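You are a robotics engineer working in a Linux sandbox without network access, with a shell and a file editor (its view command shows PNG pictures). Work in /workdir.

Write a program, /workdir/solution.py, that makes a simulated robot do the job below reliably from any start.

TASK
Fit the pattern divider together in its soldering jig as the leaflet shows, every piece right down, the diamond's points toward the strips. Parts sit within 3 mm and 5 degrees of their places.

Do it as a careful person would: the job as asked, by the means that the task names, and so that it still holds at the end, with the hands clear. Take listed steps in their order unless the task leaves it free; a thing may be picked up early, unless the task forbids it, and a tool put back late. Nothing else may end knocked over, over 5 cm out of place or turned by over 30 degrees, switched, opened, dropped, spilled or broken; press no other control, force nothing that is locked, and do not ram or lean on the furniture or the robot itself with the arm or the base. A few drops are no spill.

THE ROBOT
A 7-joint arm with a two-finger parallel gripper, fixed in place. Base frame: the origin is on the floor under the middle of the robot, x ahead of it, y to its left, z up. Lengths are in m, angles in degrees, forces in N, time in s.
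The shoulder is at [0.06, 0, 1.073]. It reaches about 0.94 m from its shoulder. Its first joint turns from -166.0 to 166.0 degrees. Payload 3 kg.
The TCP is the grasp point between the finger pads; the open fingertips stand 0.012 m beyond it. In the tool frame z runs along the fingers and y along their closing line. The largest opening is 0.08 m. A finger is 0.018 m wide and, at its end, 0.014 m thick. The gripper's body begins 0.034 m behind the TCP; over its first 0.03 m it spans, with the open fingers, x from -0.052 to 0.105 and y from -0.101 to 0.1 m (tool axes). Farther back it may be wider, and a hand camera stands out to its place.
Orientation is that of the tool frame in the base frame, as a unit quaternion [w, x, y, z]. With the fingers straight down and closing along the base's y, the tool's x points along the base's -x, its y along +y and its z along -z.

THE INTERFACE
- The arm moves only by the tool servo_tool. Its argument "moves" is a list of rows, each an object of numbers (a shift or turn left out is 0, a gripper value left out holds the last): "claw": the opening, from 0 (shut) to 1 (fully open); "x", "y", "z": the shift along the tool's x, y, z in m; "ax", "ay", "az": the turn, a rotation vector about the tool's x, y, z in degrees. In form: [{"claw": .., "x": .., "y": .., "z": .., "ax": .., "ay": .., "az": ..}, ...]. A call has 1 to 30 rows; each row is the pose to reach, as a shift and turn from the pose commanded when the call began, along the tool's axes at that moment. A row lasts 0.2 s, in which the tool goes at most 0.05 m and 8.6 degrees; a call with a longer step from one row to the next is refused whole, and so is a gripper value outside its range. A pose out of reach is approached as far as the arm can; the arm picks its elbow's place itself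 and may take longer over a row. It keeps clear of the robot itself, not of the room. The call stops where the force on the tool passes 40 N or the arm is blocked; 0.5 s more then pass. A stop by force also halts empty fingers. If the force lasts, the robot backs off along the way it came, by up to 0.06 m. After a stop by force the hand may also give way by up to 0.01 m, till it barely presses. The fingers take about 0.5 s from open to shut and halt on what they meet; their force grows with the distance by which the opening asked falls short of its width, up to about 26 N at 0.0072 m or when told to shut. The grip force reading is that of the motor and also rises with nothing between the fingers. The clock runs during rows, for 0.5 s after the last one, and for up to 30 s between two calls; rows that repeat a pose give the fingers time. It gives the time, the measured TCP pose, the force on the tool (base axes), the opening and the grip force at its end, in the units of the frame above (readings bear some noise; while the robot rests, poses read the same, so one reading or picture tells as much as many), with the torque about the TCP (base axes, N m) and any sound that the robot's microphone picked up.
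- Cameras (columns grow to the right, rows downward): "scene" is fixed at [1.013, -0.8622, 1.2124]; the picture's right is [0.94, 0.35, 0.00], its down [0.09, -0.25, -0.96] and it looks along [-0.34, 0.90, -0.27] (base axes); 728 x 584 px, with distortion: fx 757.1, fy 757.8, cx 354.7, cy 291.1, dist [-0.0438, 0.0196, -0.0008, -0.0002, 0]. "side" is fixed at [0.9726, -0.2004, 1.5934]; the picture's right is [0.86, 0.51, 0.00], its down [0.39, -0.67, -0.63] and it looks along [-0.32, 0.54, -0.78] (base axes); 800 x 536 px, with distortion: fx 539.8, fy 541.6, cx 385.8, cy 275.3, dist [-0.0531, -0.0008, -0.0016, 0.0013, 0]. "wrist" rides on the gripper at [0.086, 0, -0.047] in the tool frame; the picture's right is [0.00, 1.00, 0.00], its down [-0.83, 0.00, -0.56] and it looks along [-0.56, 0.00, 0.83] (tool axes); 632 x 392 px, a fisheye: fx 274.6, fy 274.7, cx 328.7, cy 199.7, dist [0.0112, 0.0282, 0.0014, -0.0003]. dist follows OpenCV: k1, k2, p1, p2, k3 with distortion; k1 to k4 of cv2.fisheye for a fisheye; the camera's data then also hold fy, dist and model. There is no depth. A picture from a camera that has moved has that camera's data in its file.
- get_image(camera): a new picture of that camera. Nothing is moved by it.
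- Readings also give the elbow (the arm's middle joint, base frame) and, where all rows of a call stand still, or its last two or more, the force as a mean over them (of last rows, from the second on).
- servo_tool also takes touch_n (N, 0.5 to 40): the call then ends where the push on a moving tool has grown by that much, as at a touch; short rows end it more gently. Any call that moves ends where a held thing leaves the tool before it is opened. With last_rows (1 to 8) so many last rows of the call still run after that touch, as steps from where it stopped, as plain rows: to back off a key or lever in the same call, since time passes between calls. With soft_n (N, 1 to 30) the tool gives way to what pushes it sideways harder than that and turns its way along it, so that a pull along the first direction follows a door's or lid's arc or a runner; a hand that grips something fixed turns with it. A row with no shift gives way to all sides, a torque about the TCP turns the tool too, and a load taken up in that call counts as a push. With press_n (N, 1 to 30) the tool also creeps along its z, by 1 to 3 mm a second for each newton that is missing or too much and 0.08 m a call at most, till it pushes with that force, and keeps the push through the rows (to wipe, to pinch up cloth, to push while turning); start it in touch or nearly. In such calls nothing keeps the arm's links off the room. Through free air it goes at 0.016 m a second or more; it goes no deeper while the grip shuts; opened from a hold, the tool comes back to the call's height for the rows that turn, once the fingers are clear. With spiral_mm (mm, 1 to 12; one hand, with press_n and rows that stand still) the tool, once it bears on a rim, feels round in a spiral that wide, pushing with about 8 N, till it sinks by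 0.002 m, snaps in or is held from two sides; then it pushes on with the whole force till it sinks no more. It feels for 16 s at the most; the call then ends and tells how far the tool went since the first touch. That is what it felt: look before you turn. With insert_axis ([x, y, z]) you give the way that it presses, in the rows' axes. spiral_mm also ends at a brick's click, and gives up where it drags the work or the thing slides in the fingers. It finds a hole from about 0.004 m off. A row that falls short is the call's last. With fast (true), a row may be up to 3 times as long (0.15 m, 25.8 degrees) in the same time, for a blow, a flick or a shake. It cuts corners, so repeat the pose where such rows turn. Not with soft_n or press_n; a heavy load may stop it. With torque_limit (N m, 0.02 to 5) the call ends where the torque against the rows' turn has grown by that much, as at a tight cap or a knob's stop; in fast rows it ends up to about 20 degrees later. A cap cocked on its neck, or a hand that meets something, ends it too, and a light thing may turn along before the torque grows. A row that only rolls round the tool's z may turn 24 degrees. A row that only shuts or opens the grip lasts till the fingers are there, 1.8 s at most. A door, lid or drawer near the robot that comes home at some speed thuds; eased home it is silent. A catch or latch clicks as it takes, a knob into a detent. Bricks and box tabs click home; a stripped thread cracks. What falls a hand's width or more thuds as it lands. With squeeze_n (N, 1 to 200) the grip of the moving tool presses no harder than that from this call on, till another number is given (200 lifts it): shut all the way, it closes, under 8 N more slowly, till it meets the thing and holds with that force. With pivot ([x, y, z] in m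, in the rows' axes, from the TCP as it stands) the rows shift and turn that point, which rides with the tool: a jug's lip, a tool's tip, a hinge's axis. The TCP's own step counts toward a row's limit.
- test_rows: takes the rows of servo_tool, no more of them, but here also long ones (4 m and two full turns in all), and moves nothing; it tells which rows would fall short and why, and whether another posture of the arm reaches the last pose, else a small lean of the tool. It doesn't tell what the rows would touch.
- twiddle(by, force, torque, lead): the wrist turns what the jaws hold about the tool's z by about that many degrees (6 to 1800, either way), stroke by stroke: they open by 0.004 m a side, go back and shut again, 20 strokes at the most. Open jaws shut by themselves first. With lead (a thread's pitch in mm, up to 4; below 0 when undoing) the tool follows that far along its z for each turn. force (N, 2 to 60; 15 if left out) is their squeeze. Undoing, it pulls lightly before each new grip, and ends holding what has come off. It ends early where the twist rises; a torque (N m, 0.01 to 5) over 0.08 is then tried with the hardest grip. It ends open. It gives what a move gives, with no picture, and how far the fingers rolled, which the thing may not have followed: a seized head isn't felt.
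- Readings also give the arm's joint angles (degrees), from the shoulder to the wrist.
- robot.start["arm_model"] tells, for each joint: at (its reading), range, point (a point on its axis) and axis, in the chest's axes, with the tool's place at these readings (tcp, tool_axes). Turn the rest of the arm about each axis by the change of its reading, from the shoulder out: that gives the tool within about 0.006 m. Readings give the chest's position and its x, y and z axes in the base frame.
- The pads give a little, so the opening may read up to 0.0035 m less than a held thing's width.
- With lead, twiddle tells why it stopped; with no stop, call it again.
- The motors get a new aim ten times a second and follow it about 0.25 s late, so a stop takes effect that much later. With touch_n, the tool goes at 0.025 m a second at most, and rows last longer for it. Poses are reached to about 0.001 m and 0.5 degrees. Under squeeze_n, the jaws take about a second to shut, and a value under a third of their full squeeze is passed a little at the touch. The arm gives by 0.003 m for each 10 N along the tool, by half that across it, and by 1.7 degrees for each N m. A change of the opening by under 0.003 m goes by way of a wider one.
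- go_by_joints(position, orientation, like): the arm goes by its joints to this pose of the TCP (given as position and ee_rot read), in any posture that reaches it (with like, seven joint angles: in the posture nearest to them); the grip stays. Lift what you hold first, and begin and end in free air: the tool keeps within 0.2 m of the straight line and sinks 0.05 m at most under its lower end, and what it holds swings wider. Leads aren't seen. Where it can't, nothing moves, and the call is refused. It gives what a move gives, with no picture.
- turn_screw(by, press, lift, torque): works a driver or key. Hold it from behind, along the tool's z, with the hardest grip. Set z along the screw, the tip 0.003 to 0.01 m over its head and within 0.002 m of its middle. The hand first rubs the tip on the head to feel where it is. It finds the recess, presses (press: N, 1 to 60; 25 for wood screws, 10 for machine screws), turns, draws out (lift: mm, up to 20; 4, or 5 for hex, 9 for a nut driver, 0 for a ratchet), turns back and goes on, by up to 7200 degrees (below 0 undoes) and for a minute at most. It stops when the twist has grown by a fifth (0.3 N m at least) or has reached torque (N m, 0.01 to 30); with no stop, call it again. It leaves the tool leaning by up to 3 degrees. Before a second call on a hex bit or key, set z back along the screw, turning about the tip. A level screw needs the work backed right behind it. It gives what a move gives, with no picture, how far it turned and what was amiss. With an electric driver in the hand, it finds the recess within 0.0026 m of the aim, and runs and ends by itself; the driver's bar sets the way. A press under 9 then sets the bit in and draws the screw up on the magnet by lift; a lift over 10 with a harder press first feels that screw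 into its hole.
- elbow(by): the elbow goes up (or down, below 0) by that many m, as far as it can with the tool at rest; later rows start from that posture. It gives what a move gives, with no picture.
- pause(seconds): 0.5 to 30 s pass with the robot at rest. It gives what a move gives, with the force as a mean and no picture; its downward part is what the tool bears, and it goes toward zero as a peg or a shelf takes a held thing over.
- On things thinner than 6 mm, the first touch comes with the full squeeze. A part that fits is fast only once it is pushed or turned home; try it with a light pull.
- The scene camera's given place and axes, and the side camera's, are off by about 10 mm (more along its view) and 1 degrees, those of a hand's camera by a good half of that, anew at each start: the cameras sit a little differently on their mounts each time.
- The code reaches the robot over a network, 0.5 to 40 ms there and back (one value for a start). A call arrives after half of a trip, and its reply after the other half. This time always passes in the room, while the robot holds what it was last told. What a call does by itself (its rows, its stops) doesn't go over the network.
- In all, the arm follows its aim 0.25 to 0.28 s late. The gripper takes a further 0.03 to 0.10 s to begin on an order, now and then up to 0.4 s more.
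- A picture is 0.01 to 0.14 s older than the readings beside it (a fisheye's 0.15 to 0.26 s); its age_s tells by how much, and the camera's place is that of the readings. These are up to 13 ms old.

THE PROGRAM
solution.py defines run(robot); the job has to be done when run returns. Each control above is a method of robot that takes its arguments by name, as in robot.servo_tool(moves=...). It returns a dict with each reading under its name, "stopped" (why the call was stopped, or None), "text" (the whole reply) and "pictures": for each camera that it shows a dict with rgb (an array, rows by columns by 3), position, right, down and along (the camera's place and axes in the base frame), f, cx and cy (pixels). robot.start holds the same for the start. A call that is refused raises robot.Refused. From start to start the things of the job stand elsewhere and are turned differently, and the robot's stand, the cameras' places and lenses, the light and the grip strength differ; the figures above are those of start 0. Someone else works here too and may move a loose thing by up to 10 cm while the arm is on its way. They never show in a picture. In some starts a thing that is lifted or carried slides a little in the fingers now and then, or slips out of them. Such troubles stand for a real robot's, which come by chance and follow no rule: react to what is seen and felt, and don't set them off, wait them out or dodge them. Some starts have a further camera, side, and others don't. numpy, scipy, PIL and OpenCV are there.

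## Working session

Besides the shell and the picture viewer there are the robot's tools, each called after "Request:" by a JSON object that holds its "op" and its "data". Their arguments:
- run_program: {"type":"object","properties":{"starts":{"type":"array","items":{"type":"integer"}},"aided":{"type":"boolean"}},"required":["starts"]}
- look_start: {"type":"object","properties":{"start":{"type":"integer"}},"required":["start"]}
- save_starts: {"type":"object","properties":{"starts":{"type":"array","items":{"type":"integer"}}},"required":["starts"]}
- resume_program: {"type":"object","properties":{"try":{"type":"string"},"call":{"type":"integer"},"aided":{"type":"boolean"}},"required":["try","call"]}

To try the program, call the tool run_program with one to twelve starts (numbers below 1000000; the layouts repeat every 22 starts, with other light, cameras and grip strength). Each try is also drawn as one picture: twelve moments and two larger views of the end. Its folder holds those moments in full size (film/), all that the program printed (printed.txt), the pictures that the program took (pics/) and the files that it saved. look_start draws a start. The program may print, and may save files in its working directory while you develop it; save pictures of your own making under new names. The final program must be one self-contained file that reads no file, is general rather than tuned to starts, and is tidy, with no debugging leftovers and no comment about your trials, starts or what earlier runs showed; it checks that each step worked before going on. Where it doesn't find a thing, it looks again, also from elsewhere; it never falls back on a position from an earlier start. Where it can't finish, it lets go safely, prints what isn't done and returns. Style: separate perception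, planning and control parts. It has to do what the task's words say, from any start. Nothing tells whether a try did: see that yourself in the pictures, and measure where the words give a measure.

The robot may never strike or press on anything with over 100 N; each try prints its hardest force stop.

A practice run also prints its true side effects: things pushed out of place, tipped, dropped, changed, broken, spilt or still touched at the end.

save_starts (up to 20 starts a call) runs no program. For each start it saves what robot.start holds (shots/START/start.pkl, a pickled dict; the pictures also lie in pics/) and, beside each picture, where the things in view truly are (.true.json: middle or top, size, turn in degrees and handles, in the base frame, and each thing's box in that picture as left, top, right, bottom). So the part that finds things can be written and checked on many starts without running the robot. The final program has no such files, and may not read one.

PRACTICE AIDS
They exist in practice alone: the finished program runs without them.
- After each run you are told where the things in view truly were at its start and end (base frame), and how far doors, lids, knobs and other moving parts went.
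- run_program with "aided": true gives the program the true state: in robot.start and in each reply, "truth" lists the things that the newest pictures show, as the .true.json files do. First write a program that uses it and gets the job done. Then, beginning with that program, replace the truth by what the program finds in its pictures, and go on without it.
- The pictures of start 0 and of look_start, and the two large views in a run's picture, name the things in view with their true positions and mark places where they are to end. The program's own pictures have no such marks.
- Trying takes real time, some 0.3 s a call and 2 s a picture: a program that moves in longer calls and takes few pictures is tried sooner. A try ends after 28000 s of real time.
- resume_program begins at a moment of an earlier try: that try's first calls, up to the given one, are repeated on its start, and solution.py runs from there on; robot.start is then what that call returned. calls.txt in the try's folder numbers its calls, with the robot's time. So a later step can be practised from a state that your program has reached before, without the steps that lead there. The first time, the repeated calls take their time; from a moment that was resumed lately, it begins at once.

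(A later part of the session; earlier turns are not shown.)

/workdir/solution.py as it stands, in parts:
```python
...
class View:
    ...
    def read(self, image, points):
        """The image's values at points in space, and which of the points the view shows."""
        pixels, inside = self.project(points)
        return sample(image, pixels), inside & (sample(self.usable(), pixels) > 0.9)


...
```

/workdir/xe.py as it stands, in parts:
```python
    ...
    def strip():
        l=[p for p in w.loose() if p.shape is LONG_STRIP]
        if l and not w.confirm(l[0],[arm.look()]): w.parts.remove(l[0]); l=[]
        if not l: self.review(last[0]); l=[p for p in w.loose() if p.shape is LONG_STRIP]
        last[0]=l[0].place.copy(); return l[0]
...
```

View /workdir/runs/037_start108/film.png

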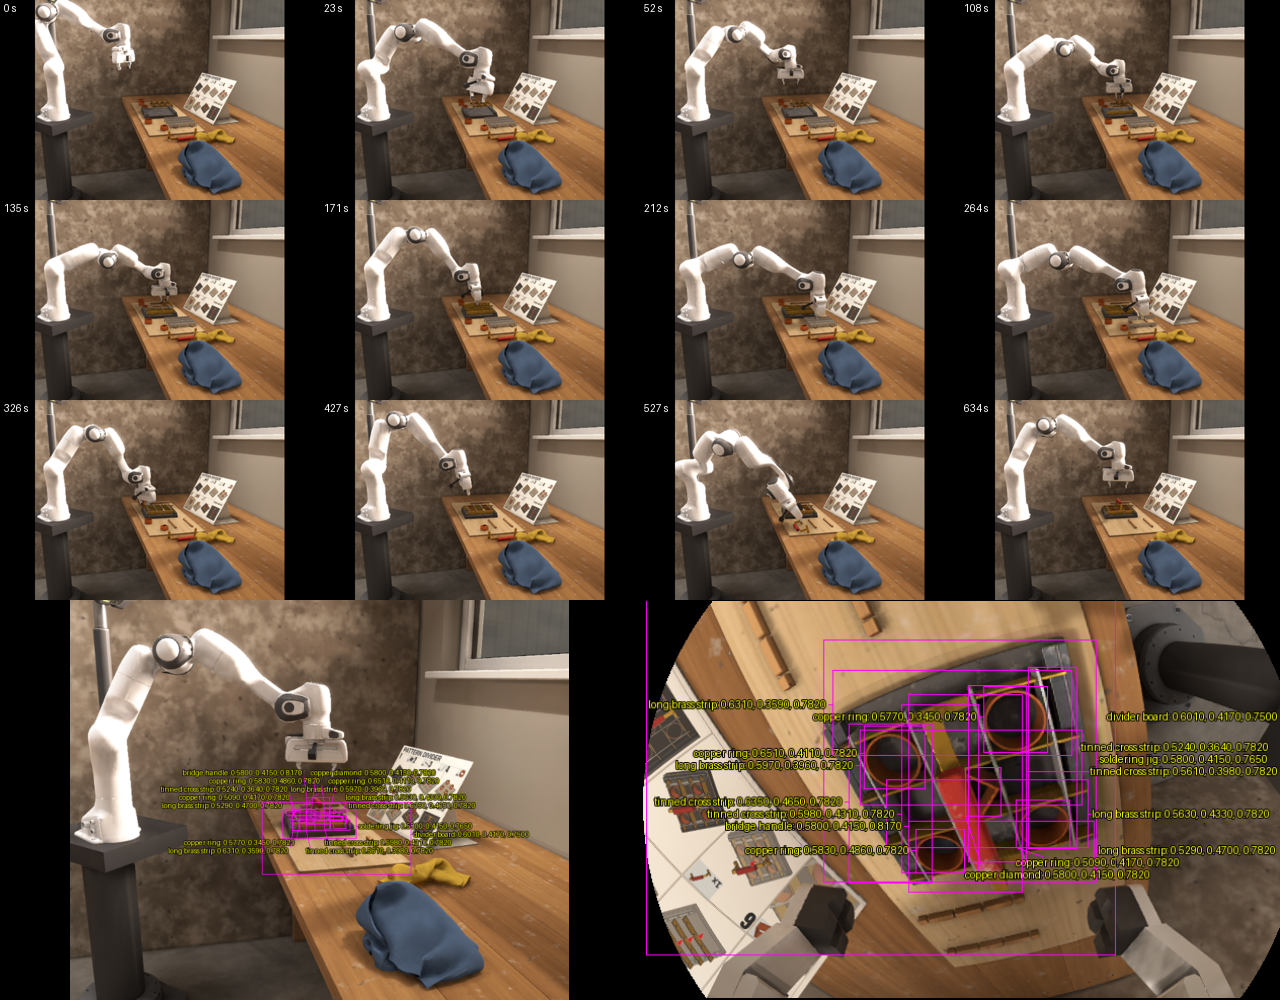

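Request:
{"op": "run_program", "data": {"starts": [114,116,117,119,120,121]}}

```text
start 114: the program ran to its end; ended at 516 s after 351 calls; force stops 0; side effects: none; picture: runs/038_start114/film.png
truly, at the start (base frame, m): soldering jig middle [0.638, 0.371, 0.765], turned -47.0 degrees; long brass strip middle [0.513, 0.612, 0.762], turned -45.0 degrees; tinned cross strip middle [0.753, 0.279, 0.762], turned 45.0 degrees; copper ring middle [0.247, 0.505, 0.762], turned -26.0 degrees; long brass strip middle [0.483, 0.582, 0.762], turned -45.0 degrees; tinned cross strip middle [0.783, 0.25, 0.762], turned 45.0 degrees; copper ring middle [0.298, 0.397, 0.758], turned 120.0 degrees; long brass strip middle [0.453, 0.552, 0.762], turned -45.0 degrees; tinned cross strip middle [0.812, 0.22, 0.762], turned 45.0 degrees; copper ring middle [0.399, 0.29, 0.757], turned 119.0 degrees; long brass strip middle [0.424, 0.523, 0.762], turned -45.0 degrees; tinned cross strip middle [0.842, 0.19, 0.762], turned 45.0 degrees; copper ring middle [0.577, 0.185, 0.762], turned 92.0 degrees; copper diamond middle [0.68, 0.114, 0.762], turned -147.0 degrees; bridge handle middle [0.879, 0.122, 0.78], turned -29.0 degrees; divider board middle [0.601, 0.346, 0.75], turned -45.0 degrees
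truly, at the end (base frame, m): soldering jig middle [0.638, 0.37, 0.765], turned -46.0 degrees; long brass strip middle [0.584, 0.319, 0.782], turned -46.0 degrees; tinned cross strip middle [0.586, 0.425, 0.782], turned 43.0 degrees; copper ring middle [0.64, 0.441, 0.782], turned -57.0 degrees; long brass strip middle [0.62, 0.353, 0.782], turned -46.0 degrees; tinned cross strip middle [0.621, 0.389, 0.782], turned 43.0 degrees; copper ring middle [0.568, 0.372, 0.782], turned 149.0 degrees; long brass strip middle [0.657, 0.388, 0.782], turned -46.0 degrees; tinned cross strip middle [0.655, 0.352, 0.782], turned 43.0 degrees; copper ring middle [0.637, 0.3, 0.782], turned 133.0 degrees; long brass strip middle [0.693, 0.422, 0.782], turned -46.0 degrees; tinned cross strip middle [0.69, 0.316, 0.782], turned 43.0 degrees; copper ring middle [0.709, 0.368, 0.782], turned 105.0 degrees; copper diamond middle [0.637, 0.37, 0.782], turned -91.0 degrees; bridge handle middle [0.638, 0.371, 0.817], turned -47.0 degrees; divider board middle [0.601, 0.346, 0.75], turned -45.0 degrees
The divider is fitted together.

start 116: the program ran to its end; ended at 603 s after 399 calls; force stops 0; side effects: none; picture: runs/038_start116/film.png
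truly, at the start (base frame, m): soldering jig middle [0.602, 0.448, 0.765], turned 39.0 degrees; long brass strip middle [0.477, 0.718, 0.762], turned -45.0 degrees; tinned cross strip middle [0.718, 0.385, 0.762], turned 45.0 degrees; copper ring middle [0.247, 0.628, 0.762], turned 74.0 degrees; long brass strip middle [0.448, 0.688, 0.762], turned -45.0 degrees; tinned cross strip middle [0.747, 0.356, 0.762], turned 45.0 degrees; copper ring middle [0.355, 0.571, 0.762], turned 153.0 degrees; long brass strip middle [0.418, 0.658, 0.762], turned -45.0 degrees; tinned cross strip middle [0.777, 0.326, 0.762], turned 45.0 degrees; copper ring middle [0.338, 0.431, 0.758], turned -54.0 degrees; long brass strip middle [0.388, 0.629, 0.762], turned -45.0 degrees; tinned cross strip middle [0.807, 0.296, 0.762], turned 45.0 degrees; copper ring middle [0.579, 0.193, 0.759], turned 110.0 degrees; copper diamond middle [0.695, 0.248, 0.762], turned -129.0 degrees; bridge handle middle [0.819, 0.228, 0.78], turned -45.0 degrees
truly, at the end (base frame, m): soldering jig middle [0.602, 0.448, 0.765], turned 39.0 degrees; long brass strip middle [0.555, 0.506, 0.782], turned -141.0 degrees; tinned cross strip middle [0.622, 0.464, 0.782], turned 129.0 degrees; copper ring middle [0.673, 0.44, 0.782], turned 37.0 degrees; long brass strip middle [0.587, 0.468, 0.782], turned -141.0 degrees; tinned cross strip middle [0.661, 0.495, 0.782], turned 129.0 degrees; copper ring middle [0.609, 0.519, 0.782], turned 133.0 degrees; long brass strip middle [0.618, 0.429, 0.782], turned -141.0 degrees; tinned cross strip middle [0.583, 0.432, 0.782], turned 129.0 degrees; copper ring middle [0.595, 0.378, 0.782], turned -31.0 degrees; long brass strip middle [0.65, 0.39, 0.782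], turned -141.0 degrees; tinned cross strip middle [0.544, 0.401, 0.782], turned 129.0 degrees; copper ring middle [0.532, 0.455, 0.782], turned 134.0 degrees; copper diamond middle [0.603, 0.449, 0.782], turned 174.0 degrees; bridge handle middle [0.602, 0.448, 0.817], turned 39.0 degrees; divider board middle [0.566, 0.453, 0.75], turned -45.0 degrees
The divider is fitted together.

start 117: the program ran to its end; ended at 530 s after 356 calls; force stops 0; side effects: none; picture: runs/038_start117/film.png
truly, at the start (base frame, m): soldering jig middle [0.573, 0.389, 0.765], turned -45.0 degrees; long brass strip middle [0.477, 0.647, 0.762], turned -45.0 degrees; tinned cross strip middle [0.718, 0.315, 0.762], turned 45.0 degrees; copper ring middle [0.199, 0.613, 0.753], turned -106.0 degrees; long brass strip middle [0.448, 0.617, 0.762], turned -45.0 degrees; tinned cross strip middle [0.747, 0.285, 0.762], turned 45.0 degrees; copper ring middle [0.235, 0.5, 0.762], turned -35.0 degrees; long brass strip middle [0.418, 0.588, 0.762], turned -45.0 degrees; tinned cross strip middle [0.777, 0.255, 0.762], turned 45.0 degrees; copper ring middle [0.29, 0.4, 0.757], turned -110.0 degrees; long brass strip middle [0.388, 0.558, 0.762], turned -45.0 degrees; tinned cross strip middle [0.807, 0.226, 0.762], turned 45.0 degrees; copper ring middle [0.544, 0.153, 0.758], turned 131.0 degrees; copper diamond middle [0.596, 0.105, 0.759], turned -9.0 degrees; bridge handle middle [0.738, 0.057, 0.776], turned -25.0 degrees
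truly, at the end (base frame, m): soldering jig middle [0.573, 0.389, 0.765], turned -45.0 degrees; long brass strip middle [0.519, 0.336, 0.782], turned -45.0 degrees; tinned cross strip middle [0.52, 0.442, 0.782], turned 45.0 degrees; copper ring middle [0.572, 0.318, 0.782], turned -151.0 degrees; long brass strip middle [0.555, 0.372, 0.782], turned -45.0 degrees; tinned cross strip middle [0.555, 0.407, 0.782], turned 45.0 degrees; copper ring middle [0.644, 0.389, 0.782], turned -80.0 degrees; long brass strip middle [0.59, 0.407, 0.782], turned -45.0 degrees; tinned cross strip middle [0.591, 0.371, 0.782], turned 45.0 degrees; copper ring middle [0.502, 0.389, 0.782], turned -83.0 degrees; long brass strip middle [0.626, 0.442, 0.782], turned -45.0 degrees; tinned cross strip middle [0.626, 0.336, 0.782], turned 45.0 degrees; copper ring middle [0.573, 0.459, 0.782], turned 161.0 degrees; copper diamond middle [0.572, 0.39, 0.782], turned -1.0 degrees; bridge handle middle [0.572, 0.389, 0.817], turned -45.0 degrees; divider board middle [0.566, 0.382, 0.75], turned -45.0 degrees
The divider is fitted together.

start 119: the program ran to its end; ended at 660 s after 439 calls; force stops 0; side effects: none; picture: runs/038_start119/film.png
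truly, at the start (base frame, m): soldering jig middle [0.617, 0.375, 0.765], turned 126.0 degrees; long brass strip middle [0.513, 0.612, 0.762], turned -45.0 degrees; tinned cross strip middle [0.753, 0.279, 0.762], turned 45.0 degrees; copper ring middle [0.238, 0.5, 0.76], turned -55.0 degrees; long brass strip middle [0.483, 0.582, 0.762], turned -45.0 degrees; tinned cross strip middle [0.783, 0.25, 0.762], turned 45.0 degrees; copper ring middle [0.339, 0.388, 0.762], turned 154.0 degrees; long brass strip middle [0.453, 0.552, 0.762], turned -45.0 degrees; tinned cross strip middle [0.812, 0.22, 0.762], turned 45.0 degrees; copper ring middle [0.385, 0.317, 0.759], turned -119.0 degrees; long brass strip middle [0.424, 0.523, 0.762], turned -45.0 degrees; tinned cross strip middle [0.842, 0.19, 0.762], turned 45.0 degrees; copper ring middle [0.588, 0.139, 0.762], turned 108.0 degrees; copper diamond middle [0.726, 0.045, 0.762], turned -142.0 degrees; bridge handle middle [0.854, 0.122, 0.78], turned -45.0 degrees
truly, at the end (base frame, m): soldering jig middle [0.617, 0.375, 0.765], turned 126.0 degrees; long brass strip middle [0.556, 0.331, 0.782], turned -54.0 degrees; tinned cross strip middle [0.573, 0.435, 0.782], turned 36.0 degrees; copper ring middle [0.607, 0.305, 0.782], turned -176.0 degrees; long brass strip middle [0.597, 0.36, 0.782], turned -54.0 degrees; tinned cross strip middle [0.602, 0.395, 0.782], turned 36.0 degrees; copper ring middle [0.687, 0.363, 0.782], turned 130.0 degrees; long brass strip middle [0.637, 0.39, 0.782], turned -54.0 degrees; tinned cross strip middle [0.632, 0.354, 0.782], turned 36.0 degrees; copper ring middle [0.628, 0.445, 0.782], turned -99.0 degrees; long brass strip middle [0.677, 0.419, 0.782], turned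 -54.0 degrees; tinned cross strip middle [0.661, 0.314, 0.782], turned 36.0 degrees; copper ring middle [0.547, 0.386, 0.782], turned -143.0 degrees; copper diamond middle [0.617, 0.374, 0.782], turned -99.0 degrees; bridge handle middle [0.616, 0.375, 0.817], turned -54.0 degrees; divider board middle [0.601, 0.346, 0.75], turned -45.0 degrees
Mishap: the ring is not in the fingers.
Mishap: the ring is not in the fingers.
The divider is fitted together.

start 120: the program ran to its end; ended at 634 s after 435 calls; force stops 0; side effects: none; picture: runs/038_start120/film.png
truly, at the start (base frame, m): soldering jig middle [0.537, 0.424, 0.765], turned -45.0 degrees; long brass strip middle [0.442, 0.682, 0.762], turned -45.0 degrees; tinned cross strip middle [0.682, 0.35, 0.762], turned 45.0 degrees; copper ring middle [0.146, 0.566, 0.758], turned 102.0 degrees; long brass strip middle [0.412, 0.653, 0.762], turned -45.0 degrees; tinned cross strip middle [0.712, 0.32, 0.762], turned 45.0 degrees; copper ring middle [0.262, 0.493, 0.762], turned 179.0 degrees; long brass strip middle [0.383, 0.623, 0.762], turned -45.0 degrees; tinned cross strip middle [0.742, 0.291, 0.762], turned 45.0 degrees; copper ring middle [0.336, 0.404, 0.762], turned 16.0 degrees; long brass strip middle [0.353, 0.593, 0.762], turned -45.0 degrees; tinned cross strip middle [0.771, 0.261, 0.762], turned 45.0 degrees; copper ring middle [0.517, 0.188, 0.759], turned 153.0 degrees; copper diamond middle [0.64, 0.093, 0.762], turned 8.0 degrees; bridge handle middle [0.836, 0.255, 0.776], turned -53.0 degrees; divider board middle [0.53, 0.417, 0.75], turned -45.0 degrees
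truly, at the end (base frame, m): soldering jig middle [0.537, 0.424, 0.765], turned -45.0 degrees; long brass strip middle [0.484, 0.371, 0.782], turned -45.0 degrees; tinned cross strip middle [0.485, 0.477, 0.782], turned 45.0 degrees; copper ring middle [0.467, 0.424, 0.782], turned -2.0 degrees; long brass strip middle [0.52, 0.406, 0.782], turned -45.0 degrees; tinned cross strip middle [0.519, 0.442, 0.782], turned 45.0 degrees; copper ring middle [0.537, 0.497, 0.782], turned 150.0 degrees; long brass strip middle [0.555, 0.442, 0.782], turned -45.0 degrees; tinned cross strip middle [0.555, 0.407, 0.782], turned 45.0 degrees; copper ring middle [0.609, 0.424, 0.782], turned 1.0 degrees; long brass strip middle [0.59, 0.477, 0.782], turned -45.0 degrees; tinned cross strip middle [0.59, 0.371, 0.782], turned 45.0 degrees; copper ring middle [0.537, 0.354, 0.782], turned 165.0 degrees; copper diamond middle [0.536, 0.425, 0.782], turned 90.0 degrees; bridge handle middle [0.537, 0.424, 0.817], turned -45.0 degrees; divider board middle [0.53, 0.417, 0.75], turned -45.0 degrees
Mishap: the cross strip is not in the fingers.
Mishap: the cross strip is not in the fingers.
Mishap: the cross strip is not in the fingers.
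Mishap: the handle is not in the fingers.
The divider is fitted together.

start 121: the program ran to its end; ended at 555 s after 390 calls; force stops 0; side effects: none; picture: runs/038_start121/film.png
truly, at the start (base frame, m): soldering jig middle [0.643, 0.318, 0.765], turned -45.0 degrees; long brass strip middle [0.548, 0.576, 0.762], turned -45.0 degrees; tinned cross strip middle [0.788, 0.244, 0.762], turned 45.0 degrees; copper ring middle [0.291, 0.47, 0.762], turned -84.0 degrees; long brass strip middle [0.518, 0.547, 0.762], turned -45.0 degrees; tinned cross strip middle [0.818, 0.214, 0.762], turned 45.0 degrees; copper ring middle [0.342, 0.362, 0.759], turned 100.0 degrees; long brass strip middle [0.489, 0.517, 0.762], turned -45.0 degrees; tinned cross strip middle [0.848, 0.185, 0.762], turned 45.0 degrees; copper ring middle [0.467, 0.262, 0.762], turned 40.0 degrees; long brass strip middle [0.459, 0.487, 0.762], turned -45.0 degrees; tinned cross strip middle [0.878, 0.155, 0.762], turned 45.0 degrees; copper ring middle [0.606, 0.127, 0.762], turned -27.0 degrees; copper diamond middle [0.719, -0.015, 0.759], turned -153.0 degrees; bridge handle middle [0.904, 0.001, 0.776], turned -132.0 degrees; divider board middle [0.636, 0.311, 0.75], turned -45.0 degrees
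truly, at the end (base frame, m): soldering jig middle [0.643, 0.319, 0.765], turned -45.0 degrees; long brass strip middle [0.591, 0.265, 0.782], turned -45.0 degrees; tinned cross strip middle [0.591, 0.371, 0.782], turned 45.0 degrees; copper ring middle [0.644, 0.249, 0.782], turned -115.0 degrees; long brass strip middle [0.626, 0.301, 0.782], turned -45.0 degrees; tinned cross strip middle [0.626, 0.336, 0.782], turned 45.0 degrees; copper ring middle [0.573, 0.319, 0.782], turned 114.0 degrees; long brass strip middle [0.662, 0.336, 0.782], turned -45.0 degrees; tinned cross strip middle [0.662, 0.301, 0.782], turned 45.0 degrees; copper ring middle [0.715, 0.319, 0.782], turned 40.0 degrees; long brass strip middle [0.697, 0.371, 0.782], turned -45.0 degrees; tinned cross strip middle [0.697, 0.265, 0.782], turned 45.0 degrees; copper ring middle [0.644, 0.39, 0.782], turned -14.0 degrees; copper diamond middle [0.642, 0.319, 0.782], turned -91.0 degrees; bridge handle middle [0.644, 0.318, 0.817], turned -45.0 degrees; divider board middle [0.636, 0.312, 0.75], turned -45.0 degrees
The divider is fitted together.
```

```bash
cd /workdir; cat > meas.py <<'E'
import numpy as np,sys
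# order: jig, (long, cross, ring)x4, diamond, handle ; x y yaw in mm/deg (heights were all 782 / 817)
def check(name,txt):
    a=np.array(txt.split(),float).reshape(15,3); J=a[0]; t=np.radians(J[2]); R=np.array([[np.cos(t),np.sin(t)],[-np.sin(t),np.cos(t)]])
    L=(a[:,:2]-J[:2])@R.T; yaw=a[:,2]-J[2]; w=lambda x,p:abs((x+p/2)%p-p/2)
    S={'long':([1,4,7,10],[(0,y) for y in(-75,-25,25,75)],0,180),'cross':([2,5,8,11],[(x,0) for x in(-75,-25,25,75)],90,180),'ring':([3,6,9,12],[(x,y) for x in(-50,50) for y in(-50,50)],None,0),'diamond':([13],[(0,0)],45,90),'handle':([14],[(0,0)],0,180)}
    D=A=0
    for k,(ii,seats,y0,p) in S.items():
        d=np.linalg.norm(L[ii][:,None]-np.array(seats),axis=2); assert sorted(d.argmin(1))==list(range(len(ii))),(name,k)
        D=max(D,d.min(1).max()); A=max(A,0 if y0 is None else w(yaw[ii]-y0,p).max())
    print(name,'worst offset %.1f mm, worst turn %.0f deg'%(D,A))
for line in sys.stdin:
    if line.strip(): check(*line.split(':'))
E
python3 meas.py <<'E'
108: 580 415 -138 529 470 -138 635 465 132 509 417 0 563 433 -138 598 431 132 577 345 0 597 396 -138 561 398 132 651 411 0 631 359 -138 524 364 133 583 486 0 580 415 -3 580 415 43
511: 608 424 -45 555 371 -45 555 477 45 538 425 0 590 407 -45 590 442 45 609 495 0 626 442 -45 626 407 45 608 353 0 662 477 -45 662 371 45 679 424 0 608 425 -90 608 425 -45
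514: 581 353 37 536 413 -143 640 399 127 572 284 0 566 373 -143 601 369 127 651 344 0 596 333 -143 561 338 127 511 362 0 627 294 -143 521 308 127 589 424 0 581 354 82 581 353 37
519: 608 424 -45 555 372 -45 555 477 45 538 424 0 591 407 -45 591 442 44 609 353 0 626 442 -45 626 407 45 679 425 0 662 477 -45 662 372 45 609 494 0 609 425 -90 609 425 -45
112: 608 353 -45 555 300 -45 555 407 45 537 354 0 591 336 -45 590 371 45 609 282 0 626 371 -45 627 335 45 609 424 0 662 406 -45 661 300 45 680 353 0 609 354 -90 608 354 -45
113: 608 424 -45 555 372 -45 555 477 45 537 424 0 590 407 -45 591 442 45 608 496 0 626 443 -45 626 407 45 608 354 0 661 478 -45 661 372 45 679 424 0 607 425 -2 608 424 -45
114: 638 370 -46 584 319 -46 586 425 43 640 441 0 620 353 -46 621 389 43 568 372 0 657 388 -46 655 352 43 637 300 0 693 422 -46 690 316 43 709 368 0 637 370 -91 638 371 -47
116: 602 448 39 555 506 -141 622 464 129 673 440 0 587 468 -141 661 495 129 609 519 0 618 429 -141 583 432 129 595 378 0 650 390 -141 544 401 129 532 455 0 603 449 174 602 448 39
117: 573 389 -45 519 336 -45 520 442 45 572 318 0 555 372 -45 555 407 45 644 389 0 590 407 -45 591 371 45 502 389 0 626 442 -45 626 336 45 573 459 0 572 390 -1 572 389 -45
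119: 617 375 126 556 331 -54 573 435 36 607 305 0 597 360 -54 602 395 36 687 363 0 637 390 -54 632 354 36 628 445 0 677 419 -54 661 314 36 547 386 0 617 374 -99 616 375 -54
120: 537 424 -45 484 371 -45 485 477 45 467 424 0 520 406 -45 519 442 45 537 497 0 555 442 -45 555 407 45 609 424 0 590 477 -45 590 371 45 537 354 0 536 425 90 537 424 -45
121: 643 319 -45 591 265 -45 591 371 45 644 249 0 626 301 -45 626 336 45 573 319 0 662 336 -45 662 301 45 715 319 0 697 371 -45 697 265 45 644 390 0 642 319 -91 644 318 -45
E
```

```text
108 worst offset 1.7 mm, worst turn 1 deg
511 worst offset 1.2 mm, worst turn 0 deg
514 worst offset 2.1 mm, worst turn 0 deg
519 worst offset 1.4 mm, worst turn 1 deg
112 worst offset 1.4 mm, worst turn 0 deg
113 worst offset 1.4 mm, worst turn 2 deg
114 worst offset 1.2 mm, worst turn 1 deg
116 worst offset 1.4 mm, worst turn 0 deg
117 worst offset 1.4 mm, worst turn 1 deg
119 worst offset 1.1 mm, worst turn 0 deg
120 worst offset 2.3 mm, worst turn 0 deg
121 worst offset 1.5 mm, worst turn 1 deg
```

Request:
{"op": "run_program", "data": {"starts": [122,124,125,126,128,130]}}

```text
start 122: the program ran to its end; ended at 523 s after 346 calls; force stops 0; side effects: none; picture: runs/039_start122/film.png
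truly, at the start (base frame, m): soldering jig middle [0.587, 0.392, 0.765], turned 127.0 degrees; long brass strip middle [0.513, 0.682, 0.762], turned -45.0 degrees; tinned cross strip middle [0.753, 0.35, 0.762], turned 45.0 degrees; copper ring middle [0.269, 0.59, 0.762], turned 35.0 degrees; long brass strip middle [0.483, 0.653, 0.762], turned -45.0 degrees; tinned cross strip middle [0.783, 0.32, 0.762], turned 45.0 degrees; copper ring middle [0.433, 0.518, 0.762], turned -63.0 degrees; long brass strip middle [0.453, 0.623, 0.762], turned -45.0 degrees; tinned cross strip middle [0.812, 0.291, 0.762], turned 45.0 degrees; copper ring middle [0.391, 0.421, 0.762], turned 38.0 degrees; long brass strip middle [0.424, 0.593, 0.762], turned -45.0 degrees; tinned cross strip middle [0.842, 0.261, 0.762], turned 45.0 degrees; copper ring middle [0.624, 0.171, 0.762], turned 69.0 degrees; copper diamond middle [0.742, 0.123, 0.762], turned 8.0 degrees; bridge handle middle [0.854, 0.192, 0.78], turned -45.0 degrees
truly, at the end (base frame, m): soldering jig middle [0.587, 0.392, 0.765], turned 127.0 degrees; long brass strip middle [0.527, 0.346, 0.782], turned -53.0 degrees; tinned cross strip middle [0.542, 0.452, 0.782], turned 37.0 degrees; copper ring middle [0.517, 0.401, 0.782], turned -4.0 degrees; long brass strip middle [0.567, 0.377, 0.782], turned -53.0 degrees; tinned cross strip middle [0.572, 0.412, 0.782], turned 37.0 degrees; copper ring middle [0.577, 0.321, 0.782], turned -86.0 degrees; long brass strip middle [0.607, 0.407, 0.782], turned -53.0 degrees; tinned cross strip middle [0.602, 0.371, 0.782], turned 37.0 degrees; copper ring middle [0.658, 0.382, 0.782], turned 30.0 degrees; long brass strip middle [0.647, 0.437, 0.782], turned -53.0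 degrees; tinned cross strip middle [0.632, 0.331, 0.782], turned 37.0 degrees; copper ring middle [0.597, 0.462, 0.782], turned 91.0 degrees; copper diamond middle [0.587, 0.393, 0.782], turned 82.0 degrees; bridge handle middle [0.587, 0.391, 0.817], turned -53.0 degrees; divider board middle [0.601, 0.417, 0.75], turned -45.0 degrees
The divider is fitted together.

start 124: the program ran to its end; ended at 537 s after 367 calls; force stops 0; side effects: none; picture: runs/039_start124/film.png
truly, at the start (base frame, m): soldering jig middle [0.608, 0.424, 0.765], turned -45.0 degrees; long brass strip middle [0.513, 0.682, 0.762], turned -45.0 degrees; tinned cross strip middle [0.753, 0.35, 0.762], turned 45.0 degrees; copper ring middle [0.317, 0.614, 0.762], turned -72.0 degrees; long brass strip middle [0.483, 0.653, 0.762], turned -45.0 degrees; tinned cross strip middle [0.783, 0.32, 0.762], turned 45.0 degrees; copper ring middle [0.385, 0.566, 0.762], turned -52.0 degrees; long brass strip middle [0.453, 0.623, 0.762], turned -45.0 degrees; tinned cross strip middle [0.812, 0.291, 0.762], turned 45.0 degrees; copper ring middle [0.43, 0.385, 0.762], turned -165.0 degrees; long brass strip middle [0.424, 0.593, 0.762], turned -45.0 degrees; tinned cross strip middle [0.842, 0.261, 0.762], turned 45.0 degrees; copper ring middle [0.672, 0.252, 0.762], turned -156.0 degrees; copper diamond middle [0.673, 0.158, 0.762], turned -153.0 degrees; bridge handle middle [0.854, 0.192, 0.78], turned -45.0 degrees
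truly, at the end (base frame, m): soldering jig middle [0.608, 0.425, 0.765], turned -45.0 degrees; long brass strip middle [0.556, 0.371, 0.782], turned -45.0 degrees; tinned cross strip middle [0.555, 0.477, 0.782], turned 45.0 degrees; copper ring middle [0.539, 0.423, 0.782], turned -88.0 degrees; long brass strip middle [0.591, 0.407, 0.782], turned -45.0 degrees; tinned cross strip middle [0.591, 0.442, 0.782], turned 45.0 degrees; copper ring middle [0.609, 0.495, 0.782], turned -68.0 degrees; long brass strip middle [0.626, 0.442, 0.782], turned -45.0 degrees; tinned cross strip middle [0.626, 0.407, 0.782], turned 45.0 degrees; copper ring middle [0.68, 0.424, 0.782], turned -180.0 degrees; long brass strip middle [0.662, 0.477, 0.782], turned -45.0 degrees; tinned cross strip middle [0.662, 0.371, 0.782], turned 45.0 degrees; copper ring middle [0.61, 0.353, 0.782], turned -142.0 degrees; copper diamond middle [0.609, 0.425, 0.782], turned -90.0 degrees; bridge handle middle [0.609, 0.424, 0.817], turned -45.0 degrees; divider board middle [0.601, 0.417, 0.75], turned -45.0 degrees
The divider is fitted together.

start 125: the program ran to its end; ended at 599 s after 421 calls; force stops 0; side effects: none; picture: runs/039_start125/film.png
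truly, at the start (base frame, m): soldering jig middle [0.573, 0.389, 0.765], turned -45.0 degrees; long brass strip middle [0.477, 0.647, 0.762], turned -45.0 degrees; tinned cross strip middle [0.718, 0.315, 0.762], turned 45.0 degrees; copper ring middle [0.268, 0.6, 0.762], turned 40.0 degrees; long brass strip middle [0.448, 0.617, 0.762], turned -45.0 degrees; tinned cross strip middle [0.747, 0.285, 0.762], turned 45.0 degrees; copper ring middle [0.245, 0.486, 0.762], turned 72.0 degrees; long brass strip middle [0.418, 0.588, 0.762], turned -45.0 degrees; tinned cross strip middle [0.777, 0.255, 0.762], turned 45.0 degrees; copper ring middle [0.373, 0.387, 0.762], turned 50.0 degrees; long brass strip middle [0.388, 0.558, 0.762], turned -45.0 degrees; tinned cross strip middle [0.807, 0.226, 0.762], turned 45.0 degrees; copper ring middle [0.515, 0.243, 0.762], turned 50.0 degrees; copper diamond middle [0.616, 0.09, 0.759], turned 158.0 degrees; bridge handle middle [0.792, 0.07, 0.776], turned 178.0 degrees; divider board middle [0.566, 0.382, 0.75], turned -45.0 degrees
truly, at the end (base frame, m): soldering jig middle [0.573, 0.389, 0.765], turned -45.0 degrees; long brass strip middle [0.52, 0.336, 0.782], turned -45.0 degrees; tinned cross strip middle [0.52, 0.442, 0.782], turned 45.0 degrees; copper ring middle [0.503, 0.389, 0.782], turned 10.0 degrees; long brass strip middle [0.556, 0.371, 0.782], turned -45.0 degrees; tinned cross strip middle [0.556, 0.407, 0.782], turned 45.0 degrees; copper ring middle [0.573, 0.319, 0.782], turned 27.0 degrees; long brass strip middle [0.591, 0.407, 0.782], turned -45.0 degrees; tinned cross strip middle [0.591, 0.372, 0.782], turned 45.0 degrees; copper ring middle [0.574, 0.459, 0.782], turned 35.0 degrees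; long brass strip middle [0.626, 0.442, 0.782], turned -45.0 degrees; tinned cross strip middle [0.627, 0.336, 0.782], turned 45.0 degrees; copper ring middle [0.645, 0.389, 0.782], turned 50.0 degrees; copper diamond middle [0.572, 0.389, 0.782], turned 179.0 degrees; bridge handle middle [0.573, 0.389, 0.817], turned 135.0 degrees; divider board middle [0.566, 0.382, 0.75], turned -45.0 degrees
The divider is fitted together.

start 126: the program ran to its end; ended at 551 s after 373 calls; force stops 0; side effects: none; picture: runs/039_start126/film.png
truly, at the start (base frame, m): soldering jig middle [0.499, 0.366, 0.765], turned -143.0 degrees; long brass strip middle [0.442, 0.682, 0.762], turned -45.0 degrees; tinned cross strip middle [0.682, 0.35, 0.762], turned 45.0 degrees; copper ring middle [0.209, 0.54, 0.762], turned -41.0 degrees; long brass strip middle [0.412, 0.653, 0.762], turned -45.0 degrees; tinned cross strip middle [0.712, 0.32, 0.762], turned 45.0 degrees; copper ring middle [0.269, 0.46, 0.762], turned 101.0 degrees; long brass strip middle [0.383, 0.623, 0.762], turned -45.0 degrees; tinned cross strip middle [0.742, 0.291, 0.762], turned 45.0 degrees; copper ring middle [0.355, 0.472, 0.762], turned -45.0 degrees; long brass strip middle [0.353, 0.593, 0.762], turned -45.0 degrees; tinned cross strip middle [0.771, 0.261, 0.762], turned 45.0 degrees; copper ring middle [0.583, 0.237, 0.762], turned -45.0 degrees; copper diamond middle [0.638, 0.197, 0.762], turned -129.0 degrees; bridge handle middle [0.75, 0.155, 0.78], turned -29.0 degrees
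truly, at the end (base frame, m): soldering jig middle [0.5, 0.366, 0.765], turned -143.0 degrees; long brass strip middle [0.456, 0.427, 0.782], turned -143.0 degrees; tinned cross strip middle [0.56, 0.411, 0.782], turned 127.0 degrees; copper ring middle [0.49, 0.297, 0.782], turned -76.0 degrees; long brass strip middle [0.485, 0.387, 0.782], turned -144.0 degrees; tinned cross strip middle [0.521, 0.382, 0.782], turned 127.0 degrees; copper ring middle [0.429, 0.377, 0.782], turned 93.0 degrees; long brass strip middle [0.515, 0.346, 0.782], turned -143.0 degrees; tinned cross strip middle [0.48, 0.351, 0.782], turned 127.0 degrees; copper ring middle [0.51, 0.437, 0.782], turned -53.0 degrees; long brass strip middle [0.545, 0.306, 0.782], turned -144.0 degrees; tinned cross strip middle [0.44, 0.322, 0.782], turned 127.0 degrees; copper ring middle [0.569, 0.356, 0.782], turned -38.0 degrees; copper diamond middle [0.5, 0.365, 0.782], turned -98.0 degrees; bridge handle middle [0.5, 0.366, 0.817], turned 37.0 degrees; divider board middle [0.531, 0.417, 0.75], turned -45.0 degrees
The divider is fitted together.

start 128: the program ran to its end; ended at 537 s after 350 calls; force stops 0; side effects: none; picture: runs/039_start128/film.png
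truly, at the start (base frame, m): soldering jig middle [0.702, 0.288, 0.765], turned 47.0 degrees; long brass strip middle [0.583, 0.541, 0.762], turned -45.0 degrees; tinned cross strip middle [0.824, 0.209, 0.762], turned 45.0 degrees; copper ring middle [0.372, 0.362, 0.762], turned 85.0 degrees; long brass strip middle [0.554, 0.511, 0.762], turned -45.0 degrees; tinned cross strip middle [0.853, 0.179, 0.762], turned 45.0 degrees; copper ring middle [0.482, 0.342, 0.762], turned -56.0 degrees; long brass strip middle [0.524, 0.482, 0.762], turned -45.0 degrees; tinned cross strip middle [0.883, 0.149, 0.762], turned 45.0 degrees; copper ring middle [0.442, 0.272, 0.761], turned 129.0 degrees; long brass strip middle [0.494, 0.452, 0.762], turned -45.0 degrees; tinned cross strip middle [0.913, 0.119, 0.762], turned 45.0 degrees; copper ring middle [0.625, 0.085, 0.76], turned 39.0 degrees; copper diamond middle [0.75, -0.039, 0.76], turned -84.0 degrees; bridge handle middle [0.897, -0.011, 0.78], turned 148.0 degrees; divider board middle [0.672, 0.276, 0.75], turned -45.0 degrees
truly, at the end (base frame, m): soldering jig middle [0.702, 0.288, 0.765], turned 47.0 degrees; long brass strip middle [0.647, 0.339, 0.782], turned -133.0 degrees; tinned cross strip middle [0.754, 0.342, 0.782], turned 137.0 degrees; copper ring middle [0.699, 0.358, 0.782], turned 73.0 degrees; long brass strip middle [0.684, 0.305, 0.782], turned -133.0 degrees; tinned cross strip middle [0.719, 0.306, 0.782], turned 137.0 degrees; copper ring middle [0.774, 0.291, 0.782], turned -84.0 degrees; long brass strip middle [0.72, 0.27, 0.782], turned -133.0 degrees; tinned cross strip middle [0.684, 0.269, 0.782], turned 137.0 degrees; copper ring middle [0.703, 0.217, 0.782], turned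 129.0 degrees; long brass strip middle [0.757, 0.236, 0.782], turned -133.0 degrees; tinned cross strip middle [0.65, 0.233, 0.782], turned 137.0 degrees; copper ring middle [0.631, 0.285, 0.782], turned 61.0 degrees; copper diamond middle [0.702, 0.288, 0.782], turned 2.0 degrees; bridge handle middle [0.703, 0.288, 0.817], turned -133.0 degrees; divider board middle [0.672, 0.276, 0.75], turned -45.0 degrees
The divider is fitted together.

start 130: the program ran to its end; ended at 600 s after 404 calls; force stops 0; side effects: none; picture: runs/039_start130/film.png
truly, at the start (base frame, m): soldering jig middle [0.58, 0.414, 0.765], turned -138.0 degrees; long brass strip middle [0.513, 0.682, 0.762], turned -45.0 degrees; tinned cross strip middle [0.753, 0.35, 0.762], turned 45.0 degrees; copper ring middle [0.286, 0.62, 0.762], turned -35.0 degrees; long brass strip middle [0.483, 0.653, 0.762], turned -45.0 degrees; tinned cross strip middle [0.783, 0.32, 0.762], turned 45.0 degrees; copper ring middle [0.339, 0.554, 0.762], turned -53.0 degrees; long brass strip middle [0.453, 0.623, 0.762], turned -45.0 degrees; tinned cross strip middle [0.812, 0.291, 0.762], turned 45.0 degrees; copper ring middle [0.426, 0.472, 0.762], turned -45.0 degrees; long brass strip middle [0.424, 0.593, 0.762], turned -45.0 degrees; tinned cross strip middle [0.842, 0.261, 0.762], turned 45.0 degrees; copper ring middle [0.63, 0.211, 0.762], turned -168.0 degrees; copper diamond middle [0.771, 0.161, 0.762], turned -13.0 degrees; bridge handle middle [0.918, 0.114, 0.757], turned 137.0 degrees
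truly, at the end (base frame, m): soldering jig middle [0.58, 0.415, 0.765], turned -138.0 degrees; long brass strip middle [0.529, 0.47, 0.782], turned -138.0 degrees; tinned cross strip middle [0.636, 0.465, 0.782], turned 132.0 degrees; copper ring middle [0.509, 0.418, 0.782], turned -67.0 degrees; long brass strip middle [0.563, 0.433, 0.782], turned -138.0 degrees; tinned cross strip middle [0.599, 0.431, 0.782], turned 132.0 degrees; copper ring middle [0.584, 0.485, 0.782], turned -69.0 degrees; long brass strip middle [0.597, 0.396, 0.782], turned -138.0 degrees; tinned cross strip middle [0.561, 0.398, 0.782], turned 132.0 degrees; copper ring middle [0.651, 0.412, 0.782], turned -50.0 degrees; long brass strip middle [0.63, 0.359, 0.782], turned -138.0 degrees; tinned cross strip middle [0.524, 0.364, 0.782], turned 132.0 degrees; copper ring middle [0.577, 0.344, 0.782], turned -156.0 degrees; copper diamond middle [0.58, 0.415, 0.782], turned -2.0 degrees; bridge handle middle [0.58, 0.415, 0.817], turned 42.0 degrees; divider board middle [0.601, 0.417, 0.75], turned -45.0 degrees
The divider is fitted together.
```

```bash
cd /workdir; python3 meas.py <<'E'
122: 587 392 127 527 346 -53 542 452 37 517 401 0 567 377 -53 572 412 37 577 321 0 607 407 -53 602 371 37 658 382 0 647 437 -53 632 331 37 597 462 0 587 393 82 587 391 -53
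124: 608 425 -45 556 371 -45 555 477 45 539 423 0 591 407 -45 591 442 45 609 495 0 626 442 -45 626 407 45 680 424 0 662 477 -45 662 371 45 610 353 0 609 425 -90 609 424 -45
125: 573 389 -45 520 336 -45 520 442 45 503 389 0 556 371 -45 556 407 45 573 319 0 591 407 -45 591 372 45 574 459 0 626 442 -45 627 336 45 645 389 0 572 389 179 573 389 135
126: 500 366 -143 456 427 -143 560 411 127 490 297 0 485 387 -144 521 382 127 429 377 0 515 346 -143 480 351 127 510 437 0 545 306 -144 440 322 127 569 356 0 500 365 -98 500 366 37
128: 702 288 47 647 339 -133 754 342 137 699 358 0 684 305 -133 719 306 137 774 291 0 720 270 -133 684 269 137 703 217 0 757 236 -133 650 233 137 631 285 0 702 288 2 703 288 -133
130: 580 415 -138 529 470 -138 636 465 132 509 418 0 563 433 -138 599 431 132 584 485 0 597 396 -138 561 398 132 651 412 0 630 359 -138 524 364 132 577 344 0 580 415 -2 580 415 42
E
echo; sed -n 1,45p solution.py; echo ...; grep -nE "open\(|pickle|imwrite|imread|truth|\.load\(|TODO|debug|trial|start [0-9]|import " solution.py; echo; grep -n "print(" solution.py; python3 - <<'E'
import ast,re
src=open('/workdir/solution.py').read(); t=ast.parse(src)
names=[n.name for n in ast.walk(t) if isinstance(n,(ast.FunctionDef,ast.ClassDef))]+[x.id for n in t.body if isinstance(n,ast.Assign) for g in n.targets for x in ast.walk(g) if isinstance(x,ast.Name)]
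print('unused:',[n for n in set(names) if not n.startswith('__') and len(re.findall(r'\b'+n+r'\b',src))<2], len(src.splitlines()),'lines')
E
```

```text
122 worst offset 1.1 mm, worst turn 0 deg
124 worst offset 2.6 mm, worst turn 0 deg
125 worst offset 1.3 mm, worst turn 1 deg
126 worst offset 1.6 mm, worst turn 1 deg
128 worst offset 1.5 mm, worst turn 0 deg
130 worst offset 1.1 mm, worst turn 1 deg

"""Fit the pattern divider together in its soldering jig.

As the leaflet shows: four long brass strips go into the jig's combs, slots up; four tinned cross
strips go over them, slots down; a ring goes into each corner cell and the diamond into the middle
one, its points toward the strips; the bridge handle is set on the outer long strips.

The parts are found by fitting their edges to pictures of the hand camera. They go in by touch, and
the jig is looked over after each step of the leaflet. A part that is dropped or moved is found anew.

The sections are geometry, models, perception, planning, control and the job. Poses are 4 x 4
matrices in the base frame; lengths are in metres and angles in degrees, unless noted otherwise.
"""
import copy
import itertools
from dataclasses import dataclass, field, replace

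import cv2
import numpy as np
from scipy import ndimage, optimize, signal
from scipy.spatial import cKDTree
from scipy.spatial.transform import Rotation

# =============================================================================================
# Geometry
# =============================================================================================

MM = 0.001
UP = np.array([0.0, 0.0, 1.0])


def frame(rotation=None, position=None):
    pose = np.eye(4)
    if rotation is not None:
        pose[:3, :3] = rotation
    if position is not None:
        pose[:3, 3] = position
    return pose


def shift(x=0.0, y=0.0, z=0.0):
    return frame(position=(x, y, z))


def turn(axis, degrees):
    return frame(Rotation.from_euler(axis, degrees, degrees=True).as_matrix())
...
13:import copy
14:import itertools
15:from dataclasses import dataclass, field, replace
17:import cv2
18:import numpy as np
19:from scipy import ndimage, optimize, signal
20:from scipy.spatial import cKDTree
21:from scipy.spatial.transform import Rotation

2128:                print(f"Mishap: {trouble}.")
2252:                print(f"Mishap: {trouble}.")
2277:        print("The divider is fitted together.")
2279:        print(f"Stopped: {reason}.")
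2283:                print(f"Not fitted: {count} of {len(seats)} {shape.name} pieces.")
unused: [] 2285 lines
```

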